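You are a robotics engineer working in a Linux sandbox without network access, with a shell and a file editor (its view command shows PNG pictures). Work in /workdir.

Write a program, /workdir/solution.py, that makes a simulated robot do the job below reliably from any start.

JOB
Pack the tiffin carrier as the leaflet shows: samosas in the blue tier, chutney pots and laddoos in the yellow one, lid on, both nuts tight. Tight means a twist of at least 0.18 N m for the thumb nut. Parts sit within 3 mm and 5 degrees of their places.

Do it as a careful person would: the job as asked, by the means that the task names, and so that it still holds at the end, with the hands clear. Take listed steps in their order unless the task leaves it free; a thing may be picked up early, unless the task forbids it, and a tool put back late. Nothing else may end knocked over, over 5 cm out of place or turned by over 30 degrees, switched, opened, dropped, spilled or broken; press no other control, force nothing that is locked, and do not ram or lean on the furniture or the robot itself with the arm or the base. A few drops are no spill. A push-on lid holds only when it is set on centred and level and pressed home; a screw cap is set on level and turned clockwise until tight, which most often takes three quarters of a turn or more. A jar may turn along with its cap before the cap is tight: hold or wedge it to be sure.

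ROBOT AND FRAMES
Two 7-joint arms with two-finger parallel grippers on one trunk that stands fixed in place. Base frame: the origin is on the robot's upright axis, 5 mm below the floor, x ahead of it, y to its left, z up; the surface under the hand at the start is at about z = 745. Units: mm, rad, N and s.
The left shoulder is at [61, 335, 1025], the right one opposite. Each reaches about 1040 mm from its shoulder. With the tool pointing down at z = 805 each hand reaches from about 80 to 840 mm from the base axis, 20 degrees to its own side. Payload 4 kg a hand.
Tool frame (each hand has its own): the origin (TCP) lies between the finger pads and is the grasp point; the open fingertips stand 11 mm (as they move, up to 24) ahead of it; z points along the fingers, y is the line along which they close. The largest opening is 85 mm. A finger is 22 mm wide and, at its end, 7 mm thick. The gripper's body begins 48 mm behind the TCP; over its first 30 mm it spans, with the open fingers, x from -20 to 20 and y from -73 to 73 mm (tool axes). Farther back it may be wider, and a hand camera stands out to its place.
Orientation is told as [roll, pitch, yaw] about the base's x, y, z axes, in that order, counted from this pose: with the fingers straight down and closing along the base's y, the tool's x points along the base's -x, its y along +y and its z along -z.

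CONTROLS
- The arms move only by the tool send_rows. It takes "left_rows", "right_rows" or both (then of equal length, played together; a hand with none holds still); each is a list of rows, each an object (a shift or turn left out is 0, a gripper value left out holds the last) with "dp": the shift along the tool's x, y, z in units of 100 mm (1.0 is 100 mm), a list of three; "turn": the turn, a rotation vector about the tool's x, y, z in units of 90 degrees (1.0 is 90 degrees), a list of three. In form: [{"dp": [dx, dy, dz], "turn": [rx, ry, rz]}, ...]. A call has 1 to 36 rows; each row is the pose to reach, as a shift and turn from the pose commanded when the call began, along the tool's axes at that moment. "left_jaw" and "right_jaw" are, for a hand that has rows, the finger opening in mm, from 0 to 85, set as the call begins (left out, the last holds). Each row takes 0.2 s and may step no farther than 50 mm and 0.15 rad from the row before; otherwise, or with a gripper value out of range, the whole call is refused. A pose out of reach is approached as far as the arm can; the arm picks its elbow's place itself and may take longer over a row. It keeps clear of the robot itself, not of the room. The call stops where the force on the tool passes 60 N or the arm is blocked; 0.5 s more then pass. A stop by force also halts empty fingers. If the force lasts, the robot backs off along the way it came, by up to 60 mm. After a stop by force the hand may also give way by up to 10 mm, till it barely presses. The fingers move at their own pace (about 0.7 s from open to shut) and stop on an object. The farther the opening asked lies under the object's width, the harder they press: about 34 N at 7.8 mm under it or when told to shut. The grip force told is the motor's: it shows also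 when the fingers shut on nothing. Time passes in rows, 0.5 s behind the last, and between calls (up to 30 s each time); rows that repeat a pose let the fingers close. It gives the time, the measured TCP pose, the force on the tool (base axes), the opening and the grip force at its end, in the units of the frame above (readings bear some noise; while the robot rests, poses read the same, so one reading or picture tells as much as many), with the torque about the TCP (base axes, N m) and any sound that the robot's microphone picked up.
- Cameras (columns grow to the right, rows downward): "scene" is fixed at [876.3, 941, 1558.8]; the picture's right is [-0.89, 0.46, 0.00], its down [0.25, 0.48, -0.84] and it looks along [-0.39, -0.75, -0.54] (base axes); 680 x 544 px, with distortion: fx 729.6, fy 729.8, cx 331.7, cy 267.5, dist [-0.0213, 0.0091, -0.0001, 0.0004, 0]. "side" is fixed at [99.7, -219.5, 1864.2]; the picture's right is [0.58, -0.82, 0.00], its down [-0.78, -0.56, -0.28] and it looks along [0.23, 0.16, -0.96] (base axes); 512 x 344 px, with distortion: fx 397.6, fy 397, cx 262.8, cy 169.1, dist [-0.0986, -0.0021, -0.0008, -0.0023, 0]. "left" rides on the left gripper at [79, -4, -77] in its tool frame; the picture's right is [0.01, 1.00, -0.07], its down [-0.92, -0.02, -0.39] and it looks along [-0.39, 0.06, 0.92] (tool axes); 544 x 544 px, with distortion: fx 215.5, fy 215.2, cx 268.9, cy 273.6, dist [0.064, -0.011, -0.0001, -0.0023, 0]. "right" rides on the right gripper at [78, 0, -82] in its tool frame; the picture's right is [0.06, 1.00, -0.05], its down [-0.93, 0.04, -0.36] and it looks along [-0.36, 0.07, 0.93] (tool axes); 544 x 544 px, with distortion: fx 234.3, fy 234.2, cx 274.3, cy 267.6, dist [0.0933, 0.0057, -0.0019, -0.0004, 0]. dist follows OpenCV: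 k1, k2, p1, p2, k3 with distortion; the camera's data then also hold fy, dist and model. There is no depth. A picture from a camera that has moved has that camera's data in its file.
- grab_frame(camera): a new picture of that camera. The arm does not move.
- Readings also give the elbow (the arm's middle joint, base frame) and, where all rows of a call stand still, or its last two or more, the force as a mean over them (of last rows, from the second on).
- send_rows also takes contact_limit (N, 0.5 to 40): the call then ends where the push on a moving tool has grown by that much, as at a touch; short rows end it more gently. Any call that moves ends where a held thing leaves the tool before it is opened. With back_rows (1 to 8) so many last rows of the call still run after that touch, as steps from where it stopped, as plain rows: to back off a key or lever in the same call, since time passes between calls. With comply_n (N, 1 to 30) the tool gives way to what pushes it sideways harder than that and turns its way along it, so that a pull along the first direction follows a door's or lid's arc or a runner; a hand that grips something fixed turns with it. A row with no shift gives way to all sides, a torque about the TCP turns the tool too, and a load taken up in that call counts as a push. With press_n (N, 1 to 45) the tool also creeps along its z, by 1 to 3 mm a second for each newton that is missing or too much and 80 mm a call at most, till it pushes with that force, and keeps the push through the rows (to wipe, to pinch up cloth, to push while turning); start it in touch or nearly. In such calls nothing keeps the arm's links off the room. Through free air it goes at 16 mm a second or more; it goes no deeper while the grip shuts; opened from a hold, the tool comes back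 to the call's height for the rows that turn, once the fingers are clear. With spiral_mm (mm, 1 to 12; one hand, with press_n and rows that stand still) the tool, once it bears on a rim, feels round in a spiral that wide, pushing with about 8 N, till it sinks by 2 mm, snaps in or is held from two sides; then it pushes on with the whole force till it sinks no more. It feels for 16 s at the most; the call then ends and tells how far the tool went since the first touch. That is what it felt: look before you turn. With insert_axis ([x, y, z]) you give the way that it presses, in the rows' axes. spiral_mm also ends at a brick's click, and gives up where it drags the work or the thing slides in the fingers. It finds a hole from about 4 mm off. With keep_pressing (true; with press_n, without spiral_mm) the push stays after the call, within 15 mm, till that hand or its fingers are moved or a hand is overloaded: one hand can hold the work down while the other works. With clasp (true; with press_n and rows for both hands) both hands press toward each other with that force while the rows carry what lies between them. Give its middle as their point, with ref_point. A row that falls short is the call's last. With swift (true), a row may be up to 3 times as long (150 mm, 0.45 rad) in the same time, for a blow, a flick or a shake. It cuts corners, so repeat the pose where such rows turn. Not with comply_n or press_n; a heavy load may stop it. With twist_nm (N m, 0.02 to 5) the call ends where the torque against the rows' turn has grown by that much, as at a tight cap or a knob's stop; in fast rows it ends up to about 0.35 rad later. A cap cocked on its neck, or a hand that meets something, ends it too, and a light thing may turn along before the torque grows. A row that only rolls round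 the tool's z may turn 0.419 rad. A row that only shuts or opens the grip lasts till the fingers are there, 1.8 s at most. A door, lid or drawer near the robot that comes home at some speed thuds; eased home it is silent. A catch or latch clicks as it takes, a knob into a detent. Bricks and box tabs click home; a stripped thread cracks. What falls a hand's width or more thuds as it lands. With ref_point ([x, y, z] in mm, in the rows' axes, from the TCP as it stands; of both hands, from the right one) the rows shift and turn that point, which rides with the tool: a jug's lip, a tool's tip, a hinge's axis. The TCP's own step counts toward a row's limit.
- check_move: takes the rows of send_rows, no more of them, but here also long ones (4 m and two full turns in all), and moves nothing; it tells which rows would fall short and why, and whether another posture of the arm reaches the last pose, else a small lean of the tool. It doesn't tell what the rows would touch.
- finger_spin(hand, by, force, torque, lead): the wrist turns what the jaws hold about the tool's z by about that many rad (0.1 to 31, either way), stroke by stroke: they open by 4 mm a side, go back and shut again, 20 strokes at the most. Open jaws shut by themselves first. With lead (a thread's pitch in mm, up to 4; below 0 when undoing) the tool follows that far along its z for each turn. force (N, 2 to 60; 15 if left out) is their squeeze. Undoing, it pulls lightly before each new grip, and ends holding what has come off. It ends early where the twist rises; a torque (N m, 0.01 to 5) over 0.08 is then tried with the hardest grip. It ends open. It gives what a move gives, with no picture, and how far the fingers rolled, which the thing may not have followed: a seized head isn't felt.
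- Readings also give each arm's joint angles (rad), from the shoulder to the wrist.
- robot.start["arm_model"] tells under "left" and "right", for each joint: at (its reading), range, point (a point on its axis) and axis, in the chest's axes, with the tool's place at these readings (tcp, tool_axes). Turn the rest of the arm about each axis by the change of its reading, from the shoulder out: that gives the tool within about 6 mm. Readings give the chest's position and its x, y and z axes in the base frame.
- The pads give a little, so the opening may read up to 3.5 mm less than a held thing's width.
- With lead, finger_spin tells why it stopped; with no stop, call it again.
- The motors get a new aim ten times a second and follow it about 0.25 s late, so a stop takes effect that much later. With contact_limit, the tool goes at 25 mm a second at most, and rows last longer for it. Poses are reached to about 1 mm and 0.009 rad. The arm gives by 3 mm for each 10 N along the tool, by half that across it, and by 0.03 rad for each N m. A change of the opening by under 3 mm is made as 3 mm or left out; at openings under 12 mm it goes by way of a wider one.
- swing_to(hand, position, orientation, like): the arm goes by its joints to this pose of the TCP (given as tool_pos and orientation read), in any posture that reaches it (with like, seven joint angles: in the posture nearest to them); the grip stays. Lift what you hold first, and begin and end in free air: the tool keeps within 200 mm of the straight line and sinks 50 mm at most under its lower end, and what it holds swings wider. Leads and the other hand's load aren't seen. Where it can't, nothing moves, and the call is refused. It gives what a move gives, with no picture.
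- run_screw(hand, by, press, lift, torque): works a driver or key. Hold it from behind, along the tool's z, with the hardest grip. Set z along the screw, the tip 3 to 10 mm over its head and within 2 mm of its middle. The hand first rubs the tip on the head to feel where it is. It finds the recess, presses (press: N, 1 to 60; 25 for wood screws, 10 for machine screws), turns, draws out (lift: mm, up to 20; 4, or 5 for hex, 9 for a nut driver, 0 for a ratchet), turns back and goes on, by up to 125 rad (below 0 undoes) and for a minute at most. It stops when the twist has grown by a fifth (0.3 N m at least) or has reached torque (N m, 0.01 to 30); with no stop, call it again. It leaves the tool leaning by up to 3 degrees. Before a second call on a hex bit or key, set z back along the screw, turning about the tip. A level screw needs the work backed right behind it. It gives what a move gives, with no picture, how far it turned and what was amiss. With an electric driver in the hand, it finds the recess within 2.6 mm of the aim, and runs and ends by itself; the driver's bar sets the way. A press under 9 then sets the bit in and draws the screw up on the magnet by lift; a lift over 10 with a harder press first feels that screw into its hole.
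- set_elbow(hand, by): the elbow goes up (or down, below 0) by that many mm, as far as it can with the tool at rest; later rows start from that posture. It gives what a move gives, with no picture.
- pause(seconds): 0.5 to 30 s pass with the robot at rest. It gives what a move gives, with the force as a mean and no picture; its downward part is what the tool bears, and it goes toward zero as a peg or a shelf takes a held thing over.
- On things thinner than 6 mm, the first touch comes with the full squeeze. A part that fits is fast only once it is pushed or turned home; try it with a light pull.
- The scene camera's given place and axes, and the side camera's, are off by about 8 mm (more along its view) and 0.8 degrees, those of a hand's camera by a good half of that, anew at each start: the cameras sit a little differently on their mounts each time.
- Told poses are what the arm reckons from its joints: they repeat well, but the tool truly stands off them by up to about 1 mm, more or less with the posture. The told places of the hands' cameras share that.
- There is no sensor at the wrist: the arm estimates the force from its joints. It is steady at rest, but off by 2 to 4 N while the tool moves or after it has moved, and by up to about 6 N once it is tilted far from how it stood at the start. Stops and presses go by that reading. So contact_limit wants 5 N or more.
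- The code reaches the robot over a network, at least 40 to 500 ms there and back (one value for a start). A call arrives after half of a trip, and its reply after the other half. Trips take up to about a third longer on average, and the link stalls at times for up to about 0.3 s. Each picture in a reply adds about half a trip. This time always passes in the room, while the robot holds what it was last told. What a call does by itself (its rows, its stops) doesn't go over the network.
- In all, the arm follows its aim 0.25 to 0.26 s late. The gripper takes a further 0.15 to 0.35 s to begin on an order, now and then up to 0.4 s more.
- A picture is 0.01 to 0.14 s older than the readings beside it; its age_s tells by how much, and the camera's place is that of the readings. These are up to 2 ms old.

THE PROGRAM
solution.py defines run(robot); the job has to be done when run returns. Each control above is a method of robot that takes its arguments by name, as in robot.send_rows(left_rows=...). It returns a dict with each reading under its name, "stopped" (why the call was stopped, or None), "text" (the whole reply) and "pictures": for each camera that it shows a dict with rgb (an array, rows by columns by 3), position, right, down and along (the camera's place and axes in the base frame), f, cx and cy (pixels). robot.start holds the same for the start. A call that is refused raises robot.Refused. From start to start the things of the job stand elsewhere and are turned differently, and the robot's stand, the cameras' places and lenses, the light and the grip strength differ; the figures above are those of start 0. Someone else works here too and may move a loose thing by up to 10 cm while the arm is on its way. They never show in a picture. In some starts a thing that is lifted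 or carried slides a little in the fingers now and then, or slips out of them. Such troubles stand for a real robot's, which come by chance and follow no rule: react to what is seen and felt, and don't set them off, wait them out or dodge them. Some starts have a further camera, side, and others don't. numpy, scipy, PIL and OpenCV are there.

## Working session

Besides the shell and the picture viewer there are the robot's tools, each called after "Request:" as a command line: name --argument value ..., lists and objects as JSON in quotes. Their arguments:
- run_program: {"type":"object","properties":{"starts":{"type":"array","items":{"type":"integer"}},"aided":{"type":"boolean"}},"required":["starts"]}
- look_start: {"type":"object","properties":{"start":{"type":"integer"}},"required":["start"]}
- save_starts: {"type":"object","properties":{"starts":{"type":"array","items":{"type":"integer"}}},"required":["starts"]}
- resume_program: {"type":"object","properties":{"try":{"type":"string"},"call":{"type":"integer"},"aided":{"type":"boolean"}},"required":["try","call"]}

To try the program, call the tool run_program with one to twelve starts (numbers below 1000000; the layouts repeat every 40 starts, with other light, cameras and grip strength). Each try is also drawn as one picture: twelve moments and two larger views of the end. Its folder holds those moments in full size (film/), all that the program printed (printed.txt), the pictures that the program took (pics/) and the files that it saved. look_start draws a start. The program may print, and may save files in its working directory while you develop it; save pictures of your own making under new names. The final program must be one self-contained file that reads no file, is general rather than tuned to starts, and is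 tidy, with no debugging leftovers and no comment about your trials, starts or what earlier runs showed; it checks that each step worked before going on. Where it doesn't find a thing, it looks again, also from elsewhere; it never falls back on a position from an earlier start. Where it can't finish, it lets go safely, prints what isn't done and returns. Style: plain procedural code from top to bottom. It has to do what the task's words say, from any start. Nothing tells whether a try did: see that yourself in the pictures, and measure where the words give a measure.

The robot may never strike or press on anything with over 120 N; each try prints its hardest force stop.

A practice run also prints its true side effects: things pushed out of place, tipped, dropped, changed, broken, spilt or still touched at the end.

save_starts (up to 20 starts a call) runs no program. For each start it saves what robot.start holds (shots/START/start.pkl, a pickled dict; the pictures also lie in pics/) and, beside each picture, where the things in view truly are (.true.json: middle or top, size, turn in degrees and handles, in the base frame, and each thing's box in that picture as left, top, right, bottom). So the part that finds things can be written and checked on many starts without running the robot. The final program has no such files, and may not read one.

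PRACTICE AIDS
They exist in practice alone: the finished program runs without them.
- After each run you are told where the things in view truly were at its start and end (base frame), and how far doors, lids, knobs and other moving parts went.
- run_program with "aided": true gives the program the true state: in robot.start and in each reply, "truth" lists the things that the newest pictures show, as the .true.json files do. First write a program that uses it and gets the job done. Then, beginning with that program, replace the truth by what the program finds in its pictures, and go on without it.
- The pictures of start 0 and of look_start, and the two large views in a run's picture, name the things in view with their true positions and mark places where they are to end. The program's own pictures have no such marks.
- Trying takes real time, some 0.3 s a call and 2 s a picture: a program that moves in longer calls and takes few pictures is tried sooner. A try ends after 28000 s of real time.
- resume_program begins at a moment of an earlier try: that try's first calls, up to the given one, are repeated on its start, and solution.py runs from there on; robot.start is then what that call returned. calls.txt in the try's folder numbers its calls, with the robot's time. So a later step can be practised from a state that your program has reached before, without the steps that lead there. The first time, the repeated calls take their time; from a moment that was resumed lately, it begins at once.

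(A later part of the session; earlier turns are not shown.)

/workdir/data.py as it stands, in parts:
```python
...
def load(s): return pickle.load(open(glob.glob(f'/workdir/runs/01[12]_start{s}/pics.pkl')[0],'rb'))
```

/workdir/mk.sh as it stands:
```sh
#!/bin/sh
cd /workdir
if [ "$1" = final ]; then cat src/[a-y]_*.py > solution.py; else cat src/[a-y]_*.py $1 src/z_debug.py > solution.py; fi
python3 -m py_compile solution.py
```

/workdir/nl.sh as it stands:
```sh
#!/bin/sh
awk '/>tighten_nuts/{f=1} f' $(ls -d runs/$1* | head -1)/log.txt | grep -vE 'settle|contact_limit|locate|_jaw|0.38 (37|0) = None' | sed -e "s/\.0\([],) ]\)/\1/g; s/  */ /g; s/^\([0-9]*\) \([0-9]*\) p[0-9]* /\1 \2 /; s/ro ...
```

Request:
run_program --starts '[1008,1009,1010,1011,1012,1013,1014,1015,1016,1017]'

```text
start 1008: the program ran to its end; ended at 1137 s after 732 calls; force stops 0; side effects: none; picture: runs/070_start1008/film.png
truly, at the start (base frame, mm): tiffin frame middle [445.0, -94.0, 791.0], turned -94.0 degrees; blue tier middle [531.0, -449.0, 758.0], turned 97.0 degrees; yellow tier middle [525.0, 193.0, 758.0], turned 176.0 degrees; samosa middle [340.0, 261.0, 749.0], turned -9.0 degrees; samosa middle [303.0, -59.0, 749.0], turned -128.0 degrees; samosa middle [538.0, -273.0, 749.0], turned -109.0 degrees; samosa middle [333.0, -219.0, 749.0], turned -151.0 degrees; chutney pot middle [286.0, 100.0, 754.0], turned 66.0 degrees; laddoo middle [372.0, 203.0, 754.0], turned 174.0 degrees; chutney pot middle [307.0, 190.0, 754.0], turned 165.0 degrees; laddoo middle [570.0, -49.0, 754.0], turned -105.0 degrees; tiffin lid middle [299.0, -378.0, 758.0], turned 149.0 degrees; thumb nut middle [420.0, -233.0, 746.0], turned 106.0 degrees; thumb nut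 middle [557.0, -186.0, 746.0], turned -110.0 degrees; grey pastry board middle [402.0, -117.0, 735.0], turned -93.0 degrees
truly, at the end (base frame, mm): tiffin frame middle [444.0, -92.0, 791.0], turned -95.0 degrees; blue tier middle [444.0, -91.0, 766.0], turned 85.0 degrees; yellow tier middle [445.0, -92.0, 805.0], turned -95.0 degrees; samosa middle [407.0, -123.0, 760.0], turned 131.0 degrees; samosa middle [414.0, -66.0, 760.0], turned 160.0 degrees; samosa middle [476.0, -69.0, 760.0], turned -169.0 degrees; samosa middle [474.0, -127.0, 760.0], turned -141.0 degrees; chutney pot middle [417.0, -59.0, 804.0], turned 60.0 degrees; laddoo middle [476.0, -64.0, 804.0], turned 129.0 degrees; chutney pot middle [472.0, -124.0, 804.0], turned 136.0 degrees; laddoo middle [412.0, -119.0, 804.0], turned -112.0 degrees; tiffin lid middle [444.0, -92.0, 843.0], turned -95.0 degrees; thumb nut middle [451.0, -8.0, 837.0], turned -83.0 degrees; thumb nut middle [437.0, -176.0, 837.0], turned 51.0 degrees; grey pastry board middle [402.0, -117.0, 735.0], turned -93.0 degrees
The tiffin carrier is packed and both nuts are tight.

start 1009: the program ran to its end; ended at 2705 s after 1598 calls; force stops 0; side effects: none; picture: runs/070_start1009/film.png
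truly, at the start (base frame, mm): tiffin frame middle [421.0, -118.0, 797.0], turned -106.0 degrees; blue tier middle [289.0, -413.0, 765.0], turned -79.0 degrees; yellow tier middle [556.0, -421.0, 765.0], turned 82.0 degrees; samosa middle [299.0, -45.0, 755.0], turned 19.0 degrees; samosa middle [551.0, -3.0, 755.0], turned 131.0 degrees; samosa middle [236.0, -133.0, 755.0], turned 95.0 degrees; samosa middle [266.0, -224.0, 755.0], turned -159.0 degrees; chutney pot middle [296.0, 86.0, 761.0], turned -101.0 degrees; laddoo middle [341.0, 249.0, 760.0], turned -145.0 degrees; chutney pot middle [261.0, 13.0, 761.0], turned 139.0 degrees; laddoo middle [268.0, 282.0, 760.0], turned -69.0 degrees; tiffin lid middle [489.0, 203.0, 764.0], turned 90.0 degrees; thumb nut middle [551.0, -251.0, 752.0], turned 45.0 degrees; thumb nut middle [370.0, -237.0, 752.0], turned 83.0 degrees; tiffin carrier leaflet middle [750.0, -91.0, 877.0], turned -87.0 degrees; grey pastry board middle [390.0, -105.0, 741.0], turned -88.0 degrees
truly, at the end (base frame, mm): tiffin frame middle [421.0, -115.0, 797.0], turned -108.0 degrees; blue tier middle [422.0, -115.0, 772.0], turned -108.0 degrees; yellow tier middle [422.0, -114.0, 811.0], turned 72.0 degrees; samosa middle [443.0, -148.0, 766.0], turned -33.0 degrees; samosa middle [400.0, -82.0, 766.0], turned 148.0 degrees; samosa middle [386.0, -128.0, 766.0], turned -2.0 degrees; samosa middle [459.0, -102.0, 766.0], turned 178.0 degrees; chutney pot middle [402.0, -76.0, 810.0], turned -109.0 degrees; laddoo middle [459.0, -95.0, 810.0], turned 170.0 degrees; chutney pot middle [441.0, -151.0, 810.0], turned 162.0 degrees; laddoo middle [385.0, -133.0, 810.0], turned -113.0 degrees; tiffin lid middle [422.0, -114.0, 849.0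], turned 72.0 degrees; thumb nut middle [396.0, -195.0, 843.0], turned -8.0 degrees; thumb nut middle [447.0, -35.0, 843.0], turned 96.0 degrees; grey pastry board middle [390.0, -105.0, 741.0], turned -88.0 degrees; tiffin carrier leaflet middle [750.0, -91.0, 877.0], turned -87.0 degrees
The tiffin carrier is packed and both nuts are tight.

start 1010: the program ran to its end; ended at 1392 s after 837 calls; force stops 0; side effects: none; picture: runs/070_start1010/film.png
truly, at the start (base frame, mm): tiffin frame middle [729.0, -93.0, 808.0], turned -97.0 degrees; blue tier middle [584.0, -344.0, 773.0], turned 15.0 degrees; yellow tier middle [830.0, -414.0, 773.0], turned 163.0 degrees; samosa middle [640.0, 76.0, 763.0], turned 164.0 degrees; samosa middle [593.0, -16.0, 763.0], turned -159.0 degrees; samosa middle [804.0, -295.0, 763.0], turned -153.0 degrees; samosa middle [566.0, -189.0, 763.0], turned 91.0 degrees; chutney pot middle [688.0, 308.0, 765.0], turned 62.0 degrees; laddoo middle [699.0, 162.0, 769.0], turned 64.0 degrees; chutney pot middle [638.0, 194.0, 769.0], turned -136.0 degrees; laddoo middle [644.0, 140.0, 769.0], turned -113.0 degrees; tiffin lid middle [814.0, 154.0, 773.0], turned -137.0 degrees; thumb nut middle [567.0, 192.0, 760.0], turned -173.0 degrees; thumb nut middle [755.0, -211.0, 760.0], turned 11.0 degrees; grey pastry board middle [695.0, -83.0, 748.0], turned -96.0 degrees
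truly, at the end (base frame, mm): tiffin frame middle [591.0, -29.0, 808.0], turned -90.0 degrees; blue tier middle [590.0, -29.0, 781.0], turned 90.0 degrees; yellow tier middle [590.0, -30.0, 822.0], turned -90.0 degrees; samosa middle [625.0, -64.0, 775.0], turned -135.0 degrees; samosa middle [556.0, 7.0, 775.0], turned 45.0 degrees; samosa middle [558.0, -54.0, 775.0], turned 15.0 degrees; samosa middle [615.0, 3.0, 775.0], turned 76.0 degrees; chutney pot middle [622.0, -62.0, 822.0], turned -94.0 degrees; laddoo middle [622.0, 2.0, 822.0], turned 106.0 degrees; chutney pot middle [558.0, 2.0, 822.0], turned -125.0 degrees; laddoo middle [558.0, -61.0, 822.0], turned -114.0 degrees; tiffin lid middle [591.0, -29.0, 863.0], turned -90.0 degrees; thumb nut middle [591.0, 61.0, 856.0], turned -124.0 degrees; thumb nut middle [591.0, -119.0, 856.0], turned 155.0 degrees
The tiffin carrier is packed and both nuts are tight.

start 1011: the program ran to its end; ended at 1399 s after 858 calls; force stops 0; side effects: none; picture: runs/070_start1011/film.png
truly, at the start (base frame, mm): tiffin frame middle [514.0, -210.0, 807.0], turned -92.0 degrees; blue tier middle [547.0, -475.0, 774.0], turned 127.0 degrees; yellow tier middle [508.0, -16.0, 774.0], turned 8.0 degrees; samosa middle [302.0, -61.0, 764.0], turned 157.0 degrees; samosa middle [313.0, 17.0, 764.0], turned 33.0 degrees; samosa middle [357.0, -235.0, 764.0], turned 13.0 degrees; samosa middle [310.0, -322.0, 764.0], turned -13.0 degrees; chutney pot middle [409.0, 46.0, 769.0], turned 65.0 degrees; laddoo middle [419.0, 218.0, 761.0], turned -82.0 degrees; chutney pot middle [387.0, 108.0, 769.0], turned -45.0 degrees; laddoo middle [328.0, 135.0, 769.0], turned 55.0 degrees; tiffin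 lid middle [345.0, -502.0, 773.0], turned 52.0 degrees; thumb nut middle [307.0, -159.0, 761.0], turned -49.0 degrees; thumb nut middle [463.0, -341.0, 761.0], turned -143.0 degrees; grey pastry board middle [447.0, -223.0, 750.0], turned -92.0 degrees
truly, at the end (base frame, mm): tiffin frame middle [455.0, -175.0, 807.0], turned -63.0 degrees; blue tier middle [455.0, -175.0, 781.0], turned 117.0 degrees; yellow tier middle [455.0, -175.0, 822.0], turned -63.0 degrees; samosa middle [415.0, -166.0, 775.0], turned -168.0 degrees; samosa middle [470.0, -127.0, 775.0], turned -15.0 degrees; samosa middle [491.0, -192.0, 775.0], turned 133.0 degrees; samosa middle [438.0, -211.0, 775.0], turned 43.0 degrees; chutney pot middle [498.0, -189.0, 821.0], turned 91.0 degrees; laddoo middle [469.0, -133.0, 821.0], turned -117.0 degrees; chutney pot middle [413.0, -161.0, 821.0], turned -68.0 degrees; laddoo middle [442.0, -216.0, 821.0], turned -12.0 degrees; tiffin lid middle [455.0, -175.0, 861.0], turned 117.0 degrees; thumb nut middle [496.0, -253.0, 855.0], turned -143.0 degrees; thumb nut middle [415.0, -97.0, 855.0], turned -166.0 degrees; grey pastry board middle [447.0, -223.0, 750.0], turned -92.0 degrees; red tray middle [575.0, 638.0, 754.0], turned -79.0 degrees
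The tiffin carrier is packed and both nuts are tight.

start 1012: the program ran to its end; ended at 1349 s after 789 calls; force stops 0; side effects: none; picture: runs/070_start1012/film.png
truly, at the start (base frame, mm): tiffin frame middle [490.0, -196.0, 809.0], turned -82.0 degrees; blue tier middle [338.0, -438.0, 775.0], turned 68.0 degrees; yellow tier middle [551.0, 113.0, 775.0], turned 38.0 degrees; samosa middle [342.0, -37.0, 766.0], turned -87.0 degrees; samosa middle [335.0, -111.0, 766.0], turned 5.0 degrees; samosa middle [324.0, -209.0, 766.0], turned 35.0 degrees; samosa middle [332.0, -306.0, 766.0], turned -172.0 degrees; chutney pot middle [337.0, 52.0, 771.0], turned -11.0 degrees; laddoo middle [341.0, 258.0, 763.0], turned -53.0 degrees; chutney pot middle [353.0, 112.0, 771.0], turned -48.0 degrees; laddoo middle [423.0, 133.0, 771.0], turned -28.0 degrees; tiffin lid middle [619.0, -494.0, 775.0], turned 9.0 degrees; thumb nut middle [275.0, -109.0, 762.0], turned -53.0 degrees; thumb nut middle [639.0, -120.0, 755.0], turned 142.0 degrees; grey pastry board middle [446.0, -177.0, 751.0], turned -89.0 degrees
truly, at the end (base frame, mm): tiffin frame middle [462.0, -165.0, 809.0], turned -80.0 degrees; blue tier middle [461.0, -165.0, 783.0], turned 100.0 degrees; yellow tier middle [462.0, -165.0, 824.0], turned 100.0 degrees; samosa middle [443.0, -202.0, 777.0], turned -94.0 degrees; samosa middle [496.0, -184.0, 777.0], turned -4.0 degrees; samosa middle [432.0, -137.0, 777.0], turned -65.0 degrees; samosa middle [488.0, -134.0, 777.0], turned -154.0 degrees; chutney pot middle [499.0, -190.0, 823.0], turned 47.0 degrees; laddoo middle [487.0, -128.0, 823.0], turned -86.0 degrees; chutney pot middle [425.0, -140.0, 823.0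], turned -82.0 degrees; laddoo middle [437.0, -200.0, 823.0], turned -58.0 degrees; tiffin lid middle [462.0, -165.0, 864.0], turned 100.0 degrees; thumb nut middle [447.0, -78.0, 857.0], turned -128.0 degrees; thumb nut middle [477.0, -252.0, 857.0], turned 46.0 degrees; grey pastry board middle [446.0, -177.0, 751.0], turned -89.0 degrees; red tray middle [566.0, 670.0, 756.0], turned -90.0 degrees
The tiffin carrier is packed and both nuts are tight.

start 1013: the program ran to its end; ended at 1517 s after 974 calls; force stops 0; side effects: none; picture: runs/070_start1013/film.png
truly, at the start (base frame, mm): tiffin frame middle [489.0, -157.0, 804.0], turned -93.0 degrees; blue tier middle [561.0, 82.0, 771.0], turned -66.0 degrees; yellow tier middle [561.0, -506.0, 771.0], turned 173.0 degrees; samosa middle [341.0, -48.0, 761.0], turned -149.0 degrees; samosa middle [315.0, -120.0, 761.0], turned 77.0 degrees; samosa middle [632.0, -99.0, 761.0], turned -112.0 degrees; samosa middle [339.0, -293.0, 761.0], turned -113.0 degrees; chutney pot middle [345.0, 43.0, 766.0], turned -168.0 degrees; laddoo middle [446.0, 37.0, 766.0], turned 121.0 degrees; chutney pot middle [462.0, 230.0, 763.0], turned 136.0 degrees; laddoo middle [302.0, 205.0, 766.0], turned -151.0 degrees; tiffin lid middle [369.0, -431.0, 770.0], turned 103.0 degrees; thumb nut middle [383.0, 178.0, 758.0], turned -65.0 degrees; thumb nut middle [617.0, -273.0, 758.0], turned 152.0 degrees; grey pastry board middle [460.0, -171.0, 747.0], turned -90.0 degrees; tiffin carrier leaflet middle [803.0, -158.0, 874.0], turned -86.0 degrees
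truly, at the end (base frame, mm): tiffin frame middle [489.0, -156.0, 804.0], turned -93.0 degrees; blue tier middle [489.0, -156.0, 778.0], turned -93.0 degrees; yellow tier middle [489.0, -156.0, 818.0], turned -93.0 degrees; samosa middle [456.0, -120.0, 773.0], turned 42.0 degrees; samosa middle [515.0, -126.0, 773.0], turned 73.0 degrees; samosa middle [510.0, -188.0, 773.0], turned 101.0 degrees; samosa middle [461.0, -188.0, 773.0], turned -108.0 degrees; chutney pot middle [518.0, -189.0, 818.0], turned 143.0 degrees; laddoo middle [522.0, -127.0, 818.0], turned 128.0 degrees; chutney pot middle [460.0, -123.0, 818.0], turned 55.0 degrees; laddoo middle [457.0, -185.0, 817.0], turned 157.0 degrees; tiffin lid middle [490.0, -156.0, 858.0], turned 87.0 degrees; thumb nut middle [494.0, -70.0, 851.0], turned 60.0 degrees; thumb nut middle [484.0, -243.0, 851.0], turned -87.0 degrees; grey pastry board middle [460.0, -171.0, 747.0], turned -90.0 degrees; red tray middle [582.0, 654.0, 752.0], turned -102.0 degrees
The tiffin carrier is packed and both nuts are tight.

start 1014: the program ran to its end; ended at 1479 s after 859 calls; force stops 0; side effects: none; picture: runs/070_start1014/film.png
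truly, at the start (base frame, mm): tiffin frame middle [671.0, 26.0, 797.0], turned 173.0 degrees; blue tier middle [630.0, 260.0, 763.0], turned 26.0 degrees; yellow tier middle [734.0, -357.0, 763.0], turned 12.0 degrees; samosa middle [484.0, 87.0, 753.0], turned 166.0 degrees; samosa middle [443.0, 37.0, 753.0], turned -41.0 degrees; samosa middle [436.0, -82.0, 753.0], turned 82.0 degrees; samosa middle [676.0, -218.0, 753.0], turned 52.0 degrees; chutney pot middle [444.0, 336.0, 759.0], turned -98.0 degrees; laddoo middle [415.0, 142.0, 759.0], turned -65.0 degrees; chutney pot middle [509.0, 202.0, 759.0], turned 112.0 degrees; laddoo middle [429.0, 247.0, 759.0], turned -96.0 degrees; tiffin lid middle [495.0, -290.0, 763.0], turned 112.0 degrees; thumb nut middle [756.0, -136.0, 750.0], turned -148.0 degrees; thumb nut middle [674.0, -154.0, 750.0], turned -113.0 degrees; grey pastry board middle [576.0, -28.0, 739.0], turned -84.0 degrees
truly, at the end (base frame, mm): tiffin frame middle [605.0, 5.0, 797.0], turned -63.0 degrees; blue tier middle [606.0, 6.0, 771.0], turned -63.0 degrees; yellow tier middle [604.0, 5.0, 812.0], turned 117.0 degrees; samosa middle [557.0, 21.0, 765.0], turned 72.0 degrees; samosa middle [592.0, -42.0, 765.0], turned 162.0 degrees; samosa middle [612.0, 45.0, 765.0], turned 102.0 degrees; samosa middle [652.0, -10.0, 765.0], turned -107.0 degrees; chutney pot middle [648.0, -8.0, 811.0], turned -135.0 degrees; laddoo middle [618.0, 47.0, 811.0], turned -53.0 degrees; chutney pot middle [561.0, 18.0, 811.0], turned 42.0 degrees; laddoo middle [592.0, -38.0, 811.0], turned -142.0 degrees; tiffin lid middle [604.0, 5.0, 852.0], turned 117.0 degrees; thumb nut middle [565.0, 84.0, 845.0], turned -52.0 degrees; thumb nut middle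 [646.0, -74.0, 845.0], turned -8.0 degrees
The tiffin carrier is packed and both nuts are tight.

start 1015: the program ran to its end; ended at 1521 s after 769 calls; force stops 0; side effects: none; picture: runs/070_start1015/film.png
truly, at the start (base frame, mm): tiffin frame middle [511.0, -106.0, 811.0], turned -98.0 degrees; blue tier middle [545.0, 212.0, 777.0], turned -179.0 degrees; yellow tier middle [369.0, -407.0, 777.0], turned 34.0 degrees; samosa middle [607.0, 28.0, 767.0], turned -125.0 degrees; samosa middle [311.0, -250.0, 767.0], turned 158.0 degrees; samosa middle [369.0, -143.0, 767.0], turned -52.0 degrees; samosa middle [372.0, 225.0, 767.0], turned -81.0 degrees; chutney pot middle [374.0, -20.0, 772.0], turned -36.0 degrees; laddoo middle [388.0, 61.0, 772.0], turned 84.0 degrees; chutney pot middle [612.0, -184.0, 772.0], turned 51.0 degrees; laddoo middle [379.0, 126.0, 772.0], turned 87.0 degrees; tiffin lid middle [588.0, -444.0, 776.0], turned 173.0 degrees; thumb nut middle [322.0, 87.0, 763.0], turned -107.0 degrees; thumb nut middle [299.0, -81.0, 763.0], turned -80.0 degrees; grey pastry board middle [456.0, -128.0, 752.0], turned -89.0 degrees; tiffin carrier leaflet middle [829.0, -58.0, 871.0], turned -90.0 degrees
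truly, at the end (base frame, mm): tiffin frame middle [510.0, -105.0, 811.0], turned -97.0 degrees; blue tier middle [510.0, -105.0, 784.0], turned 83.0 degrees; yellow tier middle [511.0, -106.0, 825.0], turned 83.0 degrees; samosa middle [549.0, -71.0, 779.0], turned -48.0 degrees; samosa middle [479.0, -76.0, 779.0], turned 157.0 degrees; samosa middle [474.0, -125.0, 779.0], turned 6.0 degrees; samosa middle [538.0, -134.0, 779.0], turned -23.0 degrees; chutney pot middle [482.0, -70.0, 825.0], turned 139.0 degrees; laddoo middle [475.0, -131.0, 825.0], turned 57.0 degrees; chutney pot middle [538.0, -141.0, 825.0], turned -151.0 degrees; laddoo middle [543.0, -77.0, 825.0], turned 95.0 degrees; tiffin lid middle [510.0, -106.0, 866.0], turned -97.0 degrees; thumb nut middle [521.0, -17.0, 859.0], turned -151.0 degrees; thumb nut middle [499.0, -194.0, 859.0], turned -123.0 degrees; grey pastry board middle [456.0, -128.0, 752.0], turned -89.0 degrees
The tiffin carrier is packed and both nuts are tight.

start 1016: the program ran to its end; ended at 1586 s after 981 calls; force stops 0; side effects: none; picture: runs/070_start1016/film.png
truly, at the start (base frame, mm): tiffin frame middle [562.0, 36.0, 797.0], turned -3.0 degrees; blue tier middle [419.0, -445.0, 764.0], turned -132.0 degrees; yellow tier middle [613.0, -404.0, 764.0], turned 175.0 degrees; samosa middle [346.0, 65.0, 755.0], turned -85.0 degrees; samosa middle [336.0, -9.0, 755.0], turned -12.0 degrees; samosa middle [401.0, -102.0, 755.0], turned 143.0 degrees; samosa middle [378.0, -162.0, 755.0], turned 151.0 degrees; chutney pot middle [333.0, 182.0, 760.0], turned 154.0 degrees; laddoo middle [396.0, 181.0, 760.0], turned -13.0 degrees; chutney pot middle [299.0, 375.0, 752.0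], turned 169.0 degrees; laddoo middle [398.0, 264.0, 760.0], turned -149.0 degrees; tiffin lid middle [546.0, 275.0, 764.0], turned 40.0 degrees; thumb nut middle [343.0, 265.0, 752.0], turned 61.0 degrees; thumb nut middle [553.0, -301.0, 752.0], turned 41.0 degrees; grey pastry board middle [471.0, -77.0, 741.0], turned -88.0 degrees
truly, at the end (base frame, mm): tiffin frame middle [545.0, 36.0, 797.0], turned 118.0 degrees; blue tier middle [544.0, 36.0, 772.0], turned -62.0 degrees; yellow tier middle [545.0, 35.0, 811.0], turned -62.0 degrees; samosa middle [509.0, 52.0, 766.0], turned -49.0 degrees; samosa middle [582.0, 30.0, 766.0], turned 13.0 degrees; samosa middle [531.0, -11.0, 766.0], turned 164.0 degrees; samosa middle [551.0, 74.0, 766.0], turned 103.0 degrees; chutney pot middle [503.0, 48.0, 811.0], turned 154.0 degrees; laddoo middle [557.0, 76.0, 810.0], turned -23.0 degrees; chutney pot middle [587.0, 23.0, 811.0], turned 118.0 degrees; laddoo middle [532.0, -4.0, 810.0], turned -41.0 degrees; tiffin lid middle [545.0, 35.0, 850.0], turned -62.0 degrees; thumb nut middle [505.0, 111.0, 843.0], turned 100.0 degrees; thumb nut middle [585.0, -40.0, 843.0], turned 123.0 degrees; grey pastry board middle [471.0, -77.0, 741.0], turned -88.0 degrees
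The tiffin carrier is packed and both nuts are tight.

start 1017: the program ran to its end; ended at 1549 s after 1087 calls; force stops 0; side effects: none; picture: runs/070_start1017/film.png
truly, at the start (base frame, mm): tiffin frame middle [648.0, -176.0, 812.0], turned -74.0 degrees; blue tier middle [734.0, -450.0, 778.0], turned 71.0 degrees; yellow tier middle [545.0, -439.0, 778.0], turned 61.0 degrees; samosa middle [564.0, -7.0, 768.0], turned 45.0 degrees; samosa middle [479.0, -76.0, 768.0], turned 160.0 degrees; samosa middle [478.0, 41.0, 768.0], turned 19.0 degrees; samosa middle [479.0, -234.0, 768.0], turned 34.0 degrees; chutney pot middle [555.0, 237.0, 771.0], turned -130.0 degrees; laddoo middle [763.0, -57.0, 773.0], turned 126.0 degrees; chutney pot middle [434.0, 210.0, 774.0], turned 26.0 degrees; laddoo middle [513.0, 179.0, 773.0], turned 64.0 degrees; tiffin lid middle [673.0, 105.0, 777.0], turned 54.0 degrees; thumb nut middle [779.0, -194.0, 765.0], turned 176.0 degrees; thumb nut middle [589.0, -314.0, 765.0], turned -4.0 degrees; grey pastry board middle [607.0, -165.0, 754.0], turned -83.0 degrees
truly, at the end (base frame, mm): tiffin frame middle [512.0, -124.0, 812.0], turned -75.0 degrees; blue tier middle [512.0, -123.0, 786.0], turned 104.0 degrees; yellow tier middle [513.0, -124.0, 827.0], turned 105.0 degrees; samosa middle [544.0, -150.0, 780.0], turned 119.0 degrees; samosa middle [480.0, -97.0, 780.0], turned -61.0 degrees; samosa middle [537.0, -92.0, 780.0], turned -151.0 degrees; samosa middle [497.0, -162.0, 780.0], turned -90.0 degrees; chutney pot middle [552.0, -147.0, 827.0], turned -107.0 degrees; laddoo middle [490.0, -163.0, 826.0], turned 114.0 degrees; chutney pot middle [474.0, -102.0, 827.0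], turned -47.0 degrees; laddoo middle [536.0, -86.0, 826.0], turned 60.0 degrees; tiffin lid middle [512.0, -125.0, 868.0], turned 105.0 degrees; thumb nut middle [490.0, -37.0, 861.0], turned 167.0 degrees; thumb nut middle [535.0, -211.0, 861.0], turned 138.0 degrees; grey pastry board middle [607.0, -165.0, 754.0], turned -83.0 degrees
The tiffin carrier is packed and both nuts are tight.
```

```bash
cd /workdir; ls runs/070_start1009 runs/070_start1009/film; cat runs/070_start1009/printed.txt | cut -c1-200; cat ev.py | head -30; cat > t3.py <<'E'
import numpy as np
D={
1008:dict(f=(444,-92,-95),b=(444,-91,85),y=(445,-92,-95),L=(444,-92,-95),s=[(407,-123,131),(414,-66,160),(476,-69,-169),(474,-127,-141)],p=[(417,-59),(472,-124)],l=[(476,-64),(412,-119)],n=[(451,-8),(437,-176)]),
1009:dict(f=(421,-115,-108),b=(422,-115,-108),y=(422,-114,72),L=(422,-114,72),s=[(443,-148,-33),(400,-82,148),(386,-128,-2),(459,-102,178)],p=[(402,-76),(441,-151)],l=[(459,-95),(385,-133)],n=[(396,-195),(447,-35)]),
1010:dict(f=(591,-29,-90),b=(590,-29,90),y=(590,-30,-90),L=(591,-29,-90),s=[(625,-64,-135),(556,7,45),(558,-54,15),(615,3,76)],p=[(622,-62),(558,2)],l=[(622,2),(558,-61)],n=[(591,61),(591,-119)]),
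1011:dict(f=(455,-175,-63),b=(455,-175,117),y=(455,-175,-63),L=(455,-175,117),s=[(415,-166,-168),(470,-127,-15),(491,-192,133),(438,-211,43)],p=[(498,-189),(413,-161)],l=[(469,-133),(442,-216)],n=[(496,-253),(415,-97)]),
1012:dict(f=(462,-165,-80),b=(461,-165,100),y=(462,-165,100),L=(462,-165,100),s=[(443,-202,-94),(496,-184,-4),(432,-137,-65),(488,-134,-154)],p=[(499,-190),(425,-140)],l=[(487,-128),(437,-200)],n=[(447,-78),(477,-252)]),
1013:dict(f=(489,-156,-93),b=(489,-156,-93),y=(489,-156,-93),L=(490,-156,87),s=[(456,-120,42),(515,-126,73),(510,-188,101),(461,-188,-108)],p=[(518,-189),(460,-123)],l=[(522,-127),(457,-185)],n=[(494,-70),(484,-243)]),
1014:dict(f=(605,5,-63),b=(606,6,-63),y=(604,5,117),L=(604,5,117),s=[(557,21,72),(592,-42,162),(612,45,102),(652,-10,-107)],p=[(648,-8),(561,18)],l=[(618,47),(592,-38)],n=[(565,84),(646,-74)]),
1015:dict(f=(510,-105,-97),b=(510,-105,83),y=(511,-106,83),L=(510,-106,-97),s=[(549,-71,-48),(479,-76,157),(474,-125,6),(538,-134,-23)],p=[(482,-70),(538,-141)],l=[(475,-131),(543,-77)],n=[(521,-17),(499,-194)]),
1016:dict(f=(545,36,118),b=(544,36,-62),y=(545,35,-62),L=(545,35,-62),s=[(509,52,-49),(582,30,13),(531,-11,164),(551,74,103)],p=[(503,48),(587,23)],l=[(557,76),(532,-4)],n=[(505,111),(585,-40)]),
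1017:dict(f=(512,-124,-75),b=(512,-123,104),y=(513,-124,105),L=(512,-125,105),s=[(544,-150,119),(480,-97,-61),(537,-92,-151),(497,-162,-90)],p=[(552,-147),(474,-102)],l=[(490,-163),(536,-86)],n=[(490,-37),(535,-211)]),
}
h=lambda d:np.array([np.cos(np.radians(d)),np.sin(np.radians(d))]); N=np.linalg.norm
def judge(D):
  for k,d in D.items():
    sc=N(np.subtract(*d['n']))/172; o=[]
    for x,y,a in d['s']:
        p=np.array([x,y])-5.65*sc*h(a+90); e,q=min((N(p-d['b'][:2]-42.2*sc*h(d['b'][2]+q)),q) for q in (45,135,225,315))
        o.append('s %.1f/%d'%(e,abs((a+90-d['b'][2]-q+60)%120-60)))
    for key,r,qs in (('p',43.35,(45,225)),('l',43,(135,315))):
        for p in d[key]: o.append('%s %.1f'%(key,min(N(np.array(p)-d['y'][:2]-r*sc*h(d['y'][2]+q)) for q in qs)))
    print(k,'%.3f'%sc,*o,'tiers',*['%.1f'%N(np.subtract(d[t][:2],d['f'][:2])) for t in 'byL'])
if __name__=='__main__': judge(D)
E
python3 t3.py
```

```text
runs/070_start1009:
calls.txt
film
film.png
pics
printed.txt
solution.py

runs/070_start1009/film:
00_0s.png
01_53s.png
02_168s.png
03_261s.png
04_401s.png
05_609s.png
06_925s.png
07_1142s.png
08_1404s.png
09_1729s.png
10_2358s.png
11_2705s.png
The tiffin carrier is packed and both nuts are tight.
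import sys,glob,pickle,numpy as np
np.set_printoptions(precision=1,suppress=True,linewidth=200)
def hd(a): return np.array([np.cos(a),np.sin(a)])
def errs(tr,s):
    g=lambda n:[q for q in tr if q['name']==n]; out={}
    for n,tier,angs,r in (('samosa','blue tier',(45,135,225,315),42.2),('chutney pot','yellow tier',(45,225),43.35),('laddoo','yellow tier',(135,315),43.0)):
        T=g(tier)
        if not T: continue
        T=T[0]
        for q in g(n):
            c=np.array(q['centre'][:2],float)-T['centre'][:2]; y=q['yaw']+90
            if n=='samosa': c-=5.65*s*hd(np.radians(y))
            if np.hypot(*c)>75 or not -12<q['centre'][2]-T['centre'][2]<8: continue
            a=min(angs,key=lambda a:np.hypot(*(c-r*s*hd(np.radians(a+T['yaw']))))); b=np.radians(a+T['yaw']); e=c-r*s*hd(b)
            out[n[0]+str(a)]=np.array([e@hd(b),e@hd(b+np.pi/2),(y-a-T['yaw']+60)%120-60 if n=='samosa' else 0,q['tilt']])
    return out
for pat in sys.argv[1:]:
  for d in sorted(glob.glob('/workdir/runs/'+pat+('' if 'start' in pat else '*'))):
    P,S=pickle.load(open(d+'/dbg.pkl','rb')); last={}; hist={}; ev=[]
    for c in P:
        for k,e in errs(c['truth'],S['scale']).items():
            if k in last and (np.hypot(*(e-last[k])[:2])>2.3 or abs(e-last[k])[2:].max()>2.5): ev.append('  call %d %s %s -> %s'%(c['call'],k,last[k],e)); hist[k]=[]; last[k]=e
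            last.setdefault(k,e); hist.setdefault(k,[]).append(e)
    F={k:np.mean(v[-12:],0) for k,v in hist.items()}
    print(d[14:],' '.join('%s %.1f/%.0f%s'%(k[0],np.hypot(*e[:2]),abs(e[2:]).max(),'!!' if np.hypot(*e[:2])>2.7 or abs(e[2:]).max()>4 else '') for k,e in F.items()))
    if ev: print('\n'.join(ev[:12]))
1008 0.980 s 2.1/1 s 2.1/0 s 1.1/1 s 0.1/1 p 0.8 p 0.6 l 1.6 l 0.7 tiers 1.0 1.0 0.0
1009 0.976 s 1.2/0 s 1.0/1 s 0.6/1 s 0.5/1 p 0.8 p 0.7 l 0.4 l 0.4 tiers 1.0 1.4 1.4
1010 1.047 s 0.6/0 s 1.5/0 s 0.9/0 s 0.8/1 p 0.1 p 0.1 l 0.3 l 0.8 tiers 1.0 1.4 0.0
1011 1.022 s 1.3/0 s 1.4/3 s 0.8/1 s 0.8/1 p 0.9 p 0.3 l 0.5 l 1.0 tiers 0.0 0.0 0.0
1012 1.027 s 1.5/1 s 0.9/1 s 1.4/0 s 0.8/1 p 0.8 p 0.8 l 0.9 l 1.2 tiers 1.0 0.0 0.0
1013 1.007 s 0.8/0 s 0.2/1 s 2.0/1 s 2.6/0 p 0.6 p 0.6 l 0.8 l 0.2 tiers 0.0 0.0 1.0
1014 1.032 s 2.0/0 s 1.6/0 s 2.1/0 s 1.3/1 p 1.7 p 0.9 l 0.4 l 1.9 tiers 1.4 1.0 1.0
1015 1.037 s 3.1/4 s 1.8/1 s 1.4/2 s 1.2/1 p 1.4 p 0.8 l 2.6 l 3.5 tiers 0.0 1.4 1.0
1016 0.994 s 0.9/2 s 1.1/0 s 1.7/1 s 0.9/0 p 0.9 p 1.0 l 0.5 l 1.9 tiers 1.0 1.0 1.0
1017 1.045 s 1.6/0 s 0.8/0 s 1.7/0 s 2.2/1 p 0.4 p 0.7 l 0.5 l 1.1 tiers 1.0 1.0 1.0
```

View /workdir/runs/070_start1009/film.png

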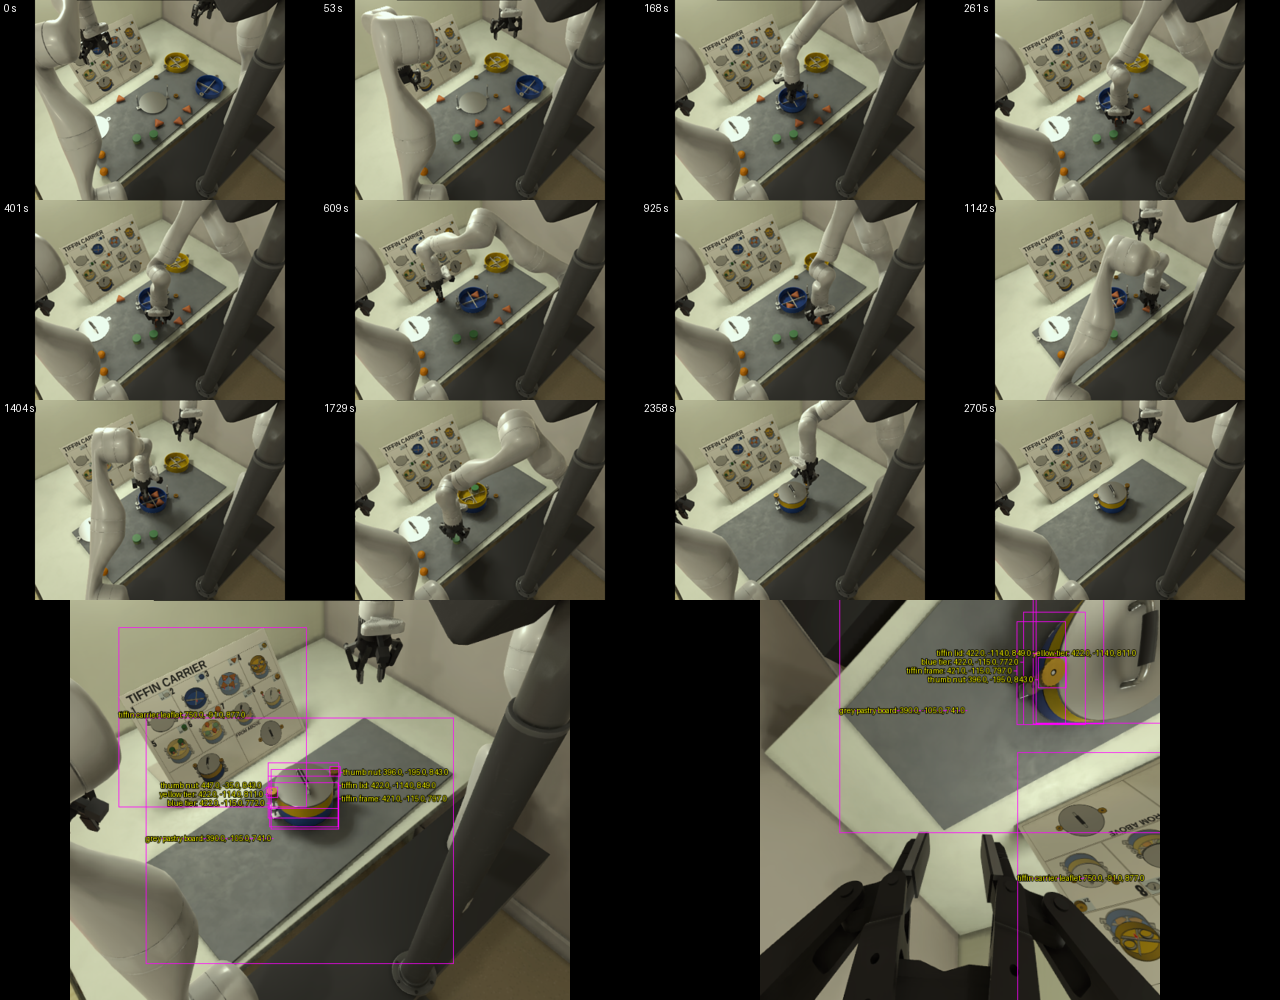

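```bash
cd /workdir && for d in runs/070_*; do python3 - $d <<'E'
import sys
L=[l.split() for l in open(sys.argv[1]+'/calls.txt') if l[0].isdigit()]
g=[(int(l[0]),float(l[1])) for l in L if l[3]=='grab_frame']
gaps=[(a[0],b[0]-a[0],round(b[1]-a[1])) for a,b in zip(g[-14:],g[-13:]) if b[0]-a[0]>20]
print(sys.argv[1],len(g),'pics',gaps)
E
done; ./mk.sh
```

```text
runs/070_start1008 141 pics [(648, 77, 256)]
runs/070_start1009 161 pics [(1504, 86, 308)]
runs/070_start1010 162 pics [(745, 84, 292)]
runs/070_start1011 140 pics [(713, 28, 50), (771, 78, 257)]
runs/070_start1012 136 pics [(669, 31, 55), (706, 76, 257)]
runs/070_start1013 140 pics [(886, 81, 271)]
runs/070_start1014 144 pics [(767, 84, 302)]
runs/070_start1015 135 pics [(653, 108, 401)]
runs/070_start1016 139 pics [(894, 78, 279)]
runs/070_start1017 183 pics [(1004, 74, 238)]
```

Request:
run_program --starts '[1015]' --aided true

```text
start 1015: the program ran to its end; ended at 1387 s after 692 calls; force stops 0; side effects: none; picture: runs/071_start1015/film.png
truly, at the start (base frame, mm): tiffin frame middle [511.0, -106.0, 811.0], turned -98.0 degrees; blue tier middle [545.0, 212.0, 777.0], turned -179.0 degrees; yellow tier middle [369.0, -407.0, 777.0], turned 34.0 degrees; samosa middle [607.0, 28.0, 767.0], turned -125.0 degrees; samosa middle [311.0, -250.0, 767.0], turned 158.0 degrees; samosa middle [369.0, -143.0, 767.0], turned -52.0 degrees; samosa middle [372.0, 225.0, 767.0], turned -81.0 degrees; chutney pot middle [374.0, -20.0, 772.0], turned -36.0 degrees; laddoo middle [388.0, 61.0, 772.0], turned 84.0 degrees; chutney pot middle [612.0, -184.0, 772.0], turned 51.0 degrees; laddoo middle [379.0, 126.0, 772.0], turned 87.0 degrees; tiffin lid middle [588.0, -444.0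, 776.0], turned 173.0 degrees; thumb nut middle [322.0, 87.0, 763.0], turned -107.0 degrees; thumb nut middle [299.0, -81.0, 763.0], turned -80.0 degrees; grey pastry board middle [456.0, -128.0, 752.0], turned -89.0 degrees; tiffin carrier leaflet middle [829.0, -58.0, 871.0], turned -90.0 degrees
truly, at the end (base frame, mm): tiffin frame middle [513.0, -103.0, 811.0], turned -98.0 degrees; blue tier middle [513.0, -103.0, 784.0], turned 82.0 degrees; yellow tier middle [513.0, -104.0, 825.0], turned 82.0 degrees; samosa middle [553.0, -73.0, 779.0], turned -50.0 degrees; samosa middle [543.0, -143.0, 779.0], turned -144.0 degrees; samosa middle [479.0, -123.0, 779.0], turned 6.0 degrees; samosa middle [493.0, -68.0, 779.0], turned -83.0 degrees; chutney pot middle [486.0, -67.0, 825.0], turned 161.0 degrees; laddoo middle [479.0, -130.0, 825.0], turned 54.0 degrees; chutney pot middle [541.0, -140.0, 825.0], turned -151.0 degrees; laddoo middle [550.0, -76.0, 825.0], turned 90.0 degrees; tiffin lid middle [513.0, -104.0, 866.0], turned -98.0 degrees; thumb nut middle [526.0, -15.0, 859.0], turned -109.0 degrees; thumb nut middle [500.0, -191.0, 859.0], turned -119.0 degrees; grey pastry board middle [456.0, -128.0, 752.0], turned -89.0 degrees
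The tiffin carrier is packed and both nuts are tight.
cpu 30 (-511.8, 680) (441.0, 10) {'elbow!': 5, 'settle': 15, 'pick_up!': 1}
```

```bash
cd /workdir; python3 ev.py 071; cat sh.py | head -20; python3 sh.py 071;  python3 sh.py 068; grep -n "roll \|run_down\|look_at_nuts\|pull_tight" runs/071_start1015/log.txt | sed 's/stopped in row/STOP/; s/  */ /g; s/(.* hand): the//' | cut -c1-170 | tail -45
```

```text
071_start1015 s 1.5/1 s 0.3/3 s 0.9/1 s 1.0/0 c 0.7/0 c 0.8/0 l 1.4/0 l 1.8/0
import pickle,sys,numpy as np,glob,re
pats=sys.argv[1:]; sys.argv=sys.argv[:1]
from ev import errs
for pat in pats:
  for d in sorted(glob.glob('runs/'+pat+'*')):
    try:
        if 'def withstanding' not in open(d+'/solution.py').read(): continue
        L=open(d+'/log.txt').read(); P,S=pickle.load(open(d+'/dbg.pkl','rb'))
    except Exception: continue
    m=re.search(r'^(\d+) .*look_at_nuts',L,re.M)
    if not m: continue
    k=int(m.group(1)); a=[c for c in P if c['call']<=k][-1]; b=P[-1]
    ea,eb=errs(a['truth'],S['scale']),errs(b['truth'],S['scale'])
    if not eb: continue
    D={n:np.hypot(*(ea[n]-eb[n])[:2]) for n in ea if n in eb}
    n=max(D,key=D.get)
    fa,fb=([q for q in c['truth'] if 'frame' in q['name']][0] for c in (a,b))
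    single=len(re.findall(r'roll \[1\] \[1\] 0.22',L))
    print(d[5:],n,'%.1f'%D[n],'fr',np.array(fb['centre'][:2])-fa['centre'][:2],fb['yaw']-fa['yaw'],'single',single,'pulls',L.count('pull_tight'))
071_start1015 s225 0.9 fr [0. 2.] -1.0 single 0 pulls 1
068_start400 s315 1.5 fr [ 0. -1.] 0.0 single 0 pulls 1
068_start401 s45 1.5 fr [0. 1.] -1.0 single 0 pulls 1
068_start402 s135 1.6 fr [0. 2.] -1.0 single 1 pulls 1
068_start403 s315 1.4 fr [0. 1.] 0.0 single 0 pulls 1
068_start404 s225 1.5 fr [0. 0.] 0.0 single 1 pulls 1
068_start405 s135 1.7 fr [0. 0.] -1.0 single 1 pulls 1
068_start406 c45 1.4 fr [0. 0.] -1.0 single 0 pulls 1
068_start74 l315 2.0 fr [ 0. -1.] 0.0 single 0 pulls 1
068_start76 l135 0.9 fr [0. 0.] -1.0 single 0 pulls 1
441:631 1188 p130 roll [2] [2] 0.38 37 = None l a0.00 T-0.01 F2 w38 r a0.00 T0.01 F2 w37 
443:632 1193 p130 roll [2] [2] 0.22 0 = STOP 14  torque grew by the amount asked; t l a1.72 T-0.03 F2 w26 r a1.72 T0.40 F2 w26 0.27
444:632 1193 p130 run_down [2] = True 
446:633 1197 p130 roll [2] [2] 0.38 37 = None l a0.00 T0.11 F1 w38 r a1.70 T0.24 F2 w37 
448:634 1200 p130 roll [2] [2] 0.38 0 = None l a0.00 T0.19 F2 w26 r a1.70 T0.21 F2 w26 
450:635 1204 p130 roll [1] [1] 0.04 0 = None l a0.40 T0.10 F1 w26 0.3
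452:636 1208 p130 roll [1] [1] 0.04 0 = None r a2.10 T0.01 F2 w26 0.3
454:637 1212 p130 roll [2] [2] 0.38 37 = None l a0.00 T0.17 F1 w37 r a0.00 T0.08 F2 w37 
456:638 1218 p130 roll [2] [2] 0.22 0 = None l a2.10 T0.05 F3 w26 r a2.10 T0.08 F5 w26 0.27
458:639 1223 p130 roll [2] [2] 0.38 37 = None l a0.00 T0.00 F1 w38 r a0.00 T0.38 F3 w37 
460:640 1230 p130 roll [2] [2] 0.22 0 = None l a2.10 T0.15 F3 w26 r a2.10 T0.15 F4 w26 0.27
462:641 1234 p130 roll [2] [2] 0.38 37 = None l a0.00 T0.22 F1 w37 r a0.00 T0.17 F2 w37 
464:642 1239 p130 roll [2] [2] 0.22 0 = None l a2.10 T0.15 F4 w26 r a2.10 T-0.03 F6 w26 0.27
466:643 1243 p130 roll [2] [2] 0.38 37 = None l a0.00 T0.05 F2 w37 r a0.00 T0.14 F1 w37 
468:644 1248 p130 roll [2] [2] 0.22 0 = None l a2.10 T0.10 F3 w26 r a2.10 T0.20 F3 w26 0.27
470:645 1252 p130 roll [2] [2] 0.38 37 = None l a0.00 T0.15 F0 w37 r a0.00 T0.16 F1 w37 
472:646 1257 p130 roll [2] [2] 0.22 0 = None l a2.10 T0.23 F2 w26 r a2.10 T0.18 F4 w26 0.27
474:647 1262 p130 roll [2] [2] 0.38 37 = None l a0.00 T0.07 F1 w37 r a0.00 T-0.04 F2 w38 
476:648 1266 p130 roll [2] [2] 0.22 0 = STOP 9  torque grew by the amount asked; th l a0.60 T0.31 F1 w26 r a0.61 T0.03 F2 w26 0.27
477:648 1266 p130 run_down [2] = True 
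479:649 1269 p130 roll [2] [2] 0.38 37 = None l a0.00 T0.18 F2 w37 r a1.70 T0.27 F1 w38 
481:650 1272 p130 roll [2] [2] 0.38 0 = None l a0.00 T0.19 F3 w26 r a1.70 T0.24 F1 w26 
483:651 1276 p130 roll [1] [1] 0.04 0 = None l a0.40 T0.13 F4 w26 0.3
485:652 1280 p130 roll [1] [1] 0.04 0 = None r a2.10 T0.02 F2 w26 0.3
487:653 1284 p130 roll [2] [2] 0.38 37 = None l a0.00 T0.04 F1 w37 r a0.00 T0.12 F1 w38 
489:654 1290 p130 roll [2] [2] 0.22 0 = None l a2.10 T0.19 F2 w26 r a2.10 T0.17 F5 w26 0.27
491:655 1294 p130 roll [2] [2] 0.38 37 = None l a0.00 T0.20 F2 w37 r a0.00 T0.17 F3 w38 
493:656 1298 p130 roll [2] [2] 0.22 0 = None l a2.10 T-0.04 F2 w26 r a2.10 T0.14 F4 w26 0.27
495:657 1303 p130 roll [2] [2] 0.38 37 = None l a0.00 T0.28 F1 w37 r a0.00 T0.23 F3 w37 
497:658 1306 p130 roll [2] [2] 0.22 0 = STOP 10  torque grew by the amount asked; th l a0.90 T0.04 F2 w26 r a0.90 T-0.08 F2 w26 0.27
498:658 1306 p130 run_down [2] = True 
500:659 1310 p130 roll [2] [2] 0.38 37 = None l a0.00 T0.09 F1 w37 r a1.70 T0.23 F4 w37 
502:660 1312 p130 roll [2] [2] 0.38 0 = None l a0.00 T0.00 F2 w26 r a1.70 T0.38 F6 w26 
504:661 1316 p130 roll [1] [1] 0.04 0 = STOP 10  torque grew by the amount asked; th l a0.15 T0.06 F1 w26 0.3
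506:662 1319 p130 roll [1] [1] 0.04 0 = STOP 9  torque grew by the amount asked; th r a1.79 T-0.19 F3 w26 0.3
508:663 1322 p130 roll [2] [2] 0.38 37 = None l a0.00 T0.12 F1 w37 r a1.70 T0.08 F2 w37 
510:664 1324 p130 roll [2] [2] 0.38 0 = None l a0.00 T0.13 F3 w26 r a1.70 T0.30 F3 w26 
512:665 1327 p130 roll [1] [1] 0.04 0 = STOP 10  torque grew by the amount asked; th l a0.14 T-0.04 F3 w26 0.3
514:666 1330 p130 roll [1] [1] 0.04 0 = STOP 8  torque grew by the amount asked; th r a1.74 T0.19 F4 w26 0.3
516:667 1332 p130 roll [2] [2] 0.38 37 = None l a0.00 T0.23 F2 w36 r a1.70 T0.21 F2 w38 
518:668 1335 p130 roll [2] [2] 0.38 0 = None l a0.00 T0.31 F1 w26 r a1.70 T0.18 F2 w26 
520:669 1339 p130 roll [1] [1] 0.04 0 = STOP 12  torque grew by the amount asked; th l a0.20 T-0.09 F1 w26 0.3
522:670 1342 p130 roll [1] [1] 0.04 0 = STOP 8  torque grew by the amount asked; th r a1.72 T-0.15 F3 w26 0.3
523:670 1342 p130 pull_tight [2] = True 
534:686 1372 p132 look_at_nuts [2] = True gaps[1.2 0.8] TRUE [513.0, -103.0] y-98.0 nuts[(859.0, 349.0), (859.0, 339.0)] [[805.0, 846.0], [846.0, 886.0]]
```

```bash
cd /workdir && ./mk.sh final && cmp solution.py runs/070_start1008/solution.py && echo same; ls runs/070_start1017/pics | sed -n '1,14p' | tr '\n' ' '; cat $(ls runs/070_start1017/pics/*.json | sed -n 20p) | tr -d ' \n' | cut -c1-500; echo; cat > t4.py <<'E'
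import glob,json,numpy as np,os
for d in sorted(glob.glob('runs/070_*')):
    fs=sorted((f for f in glob.glob(d+'/pics/*.json') if not os.path.basename(f).startswith('000_')),key=lambda f:int(os.path.basename(f).split('_')[0]))
    z=np.array([json.load(open(f))['position'][2] for f in fs])[18:]; names=[os.path.basename(f)[:-5] for f in fs][18:]
    cruise=np.median(z[z>np.percentile(z,55)])
    print(d,len(fs),round(cruise),[(n,int(v-cruise)) for n,v in zip(names,z) if v>cruise+38])
E
python3 t4.py
```

```text
same
000_left.json 000_left.png 000_right.json 000_right.png 000_scene.json 000_scene.png 000_side.json 000_side.png 005_left.json 005_left.png 007_left.json 007_left.png 009_left.json 009_left.png {"position":[480.6,34.0,1008.2],"right":[0.559,-0.6765,0.4795],"down":[-0.8279,-0.4869,0.2782],"along":[0.0453,-0.5525,-0.8323],"f":236.6,"cx":264.4,"cy":270.6,"fy":236.0,"dist":[0.0603,-0.0068,0.0005,0.0005,0],"model":"radial","age_s":0.023}

runs/070_start1008 141 987 [('377_left', 47), ('379_left', 47), ('381_left', 46)]
runs/070_start1009 161 988 [('986_left', 158), ('988_left', 159), ('990_left', 159), ('992_left', 159), ('996_right', 160), ('998_right', 159), ('1000_right', 160), ('1002_right', 160), ('1006_left', 99), ('1008_left', 99), ('1010_left', 99), ('1013_left', 99), ('1017_right', 100), ('1019_right', 99), ('1021_right', 100), ('1023_right', 100)]
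runs/070_start1010 162 1006 []
runs/070_start1011 140 1005 []
runs/070_start1012 136 1009 []
runs/070_start1013 140 999 []
runs/070_start1014 144 997 []
runs/070_start1015 135 1008 []
runs/070_start1016 139 992 []
runs/070_start1017 183 1008 [('955_left', 50), ('957_left', 51), ('959_left', 50), ('1028_right', 49), ('1030_right', 49), ('1032_right', 49)]
```

```bash
cd /workdir && cat > t5.py <<'E'
import glob,os,numpy as np,cv2
rows=[]
for r,c in ((1008,377),(1009,986),(1017,955),(1017,1028)):
    fs=sorted(glob.glob(f'runs/070_start{r}/pics/*.png'),key=lambda f:int(os.path.basename(f).split('_')[0]))
    i=[int(os.path.basename(f).split('_')[0]) for f in fs].index(c); row=[]
    for f in fs[i-4:i+1]:
        im=cv2.resize(cv2.imread(f),(330,330),interpolation=cv2.INTER_AREA); cv2.putText(im,f'{r} '+os.path.basename(f)[:-4],(4,322),0,.5,(0,255,255),1); row.append(im)
    rows.append(np.hstack(row))
cv2.imwrite('v/a.png',np.vstack(rows))
E
python3 t5.py
```

```text
(no output)
```

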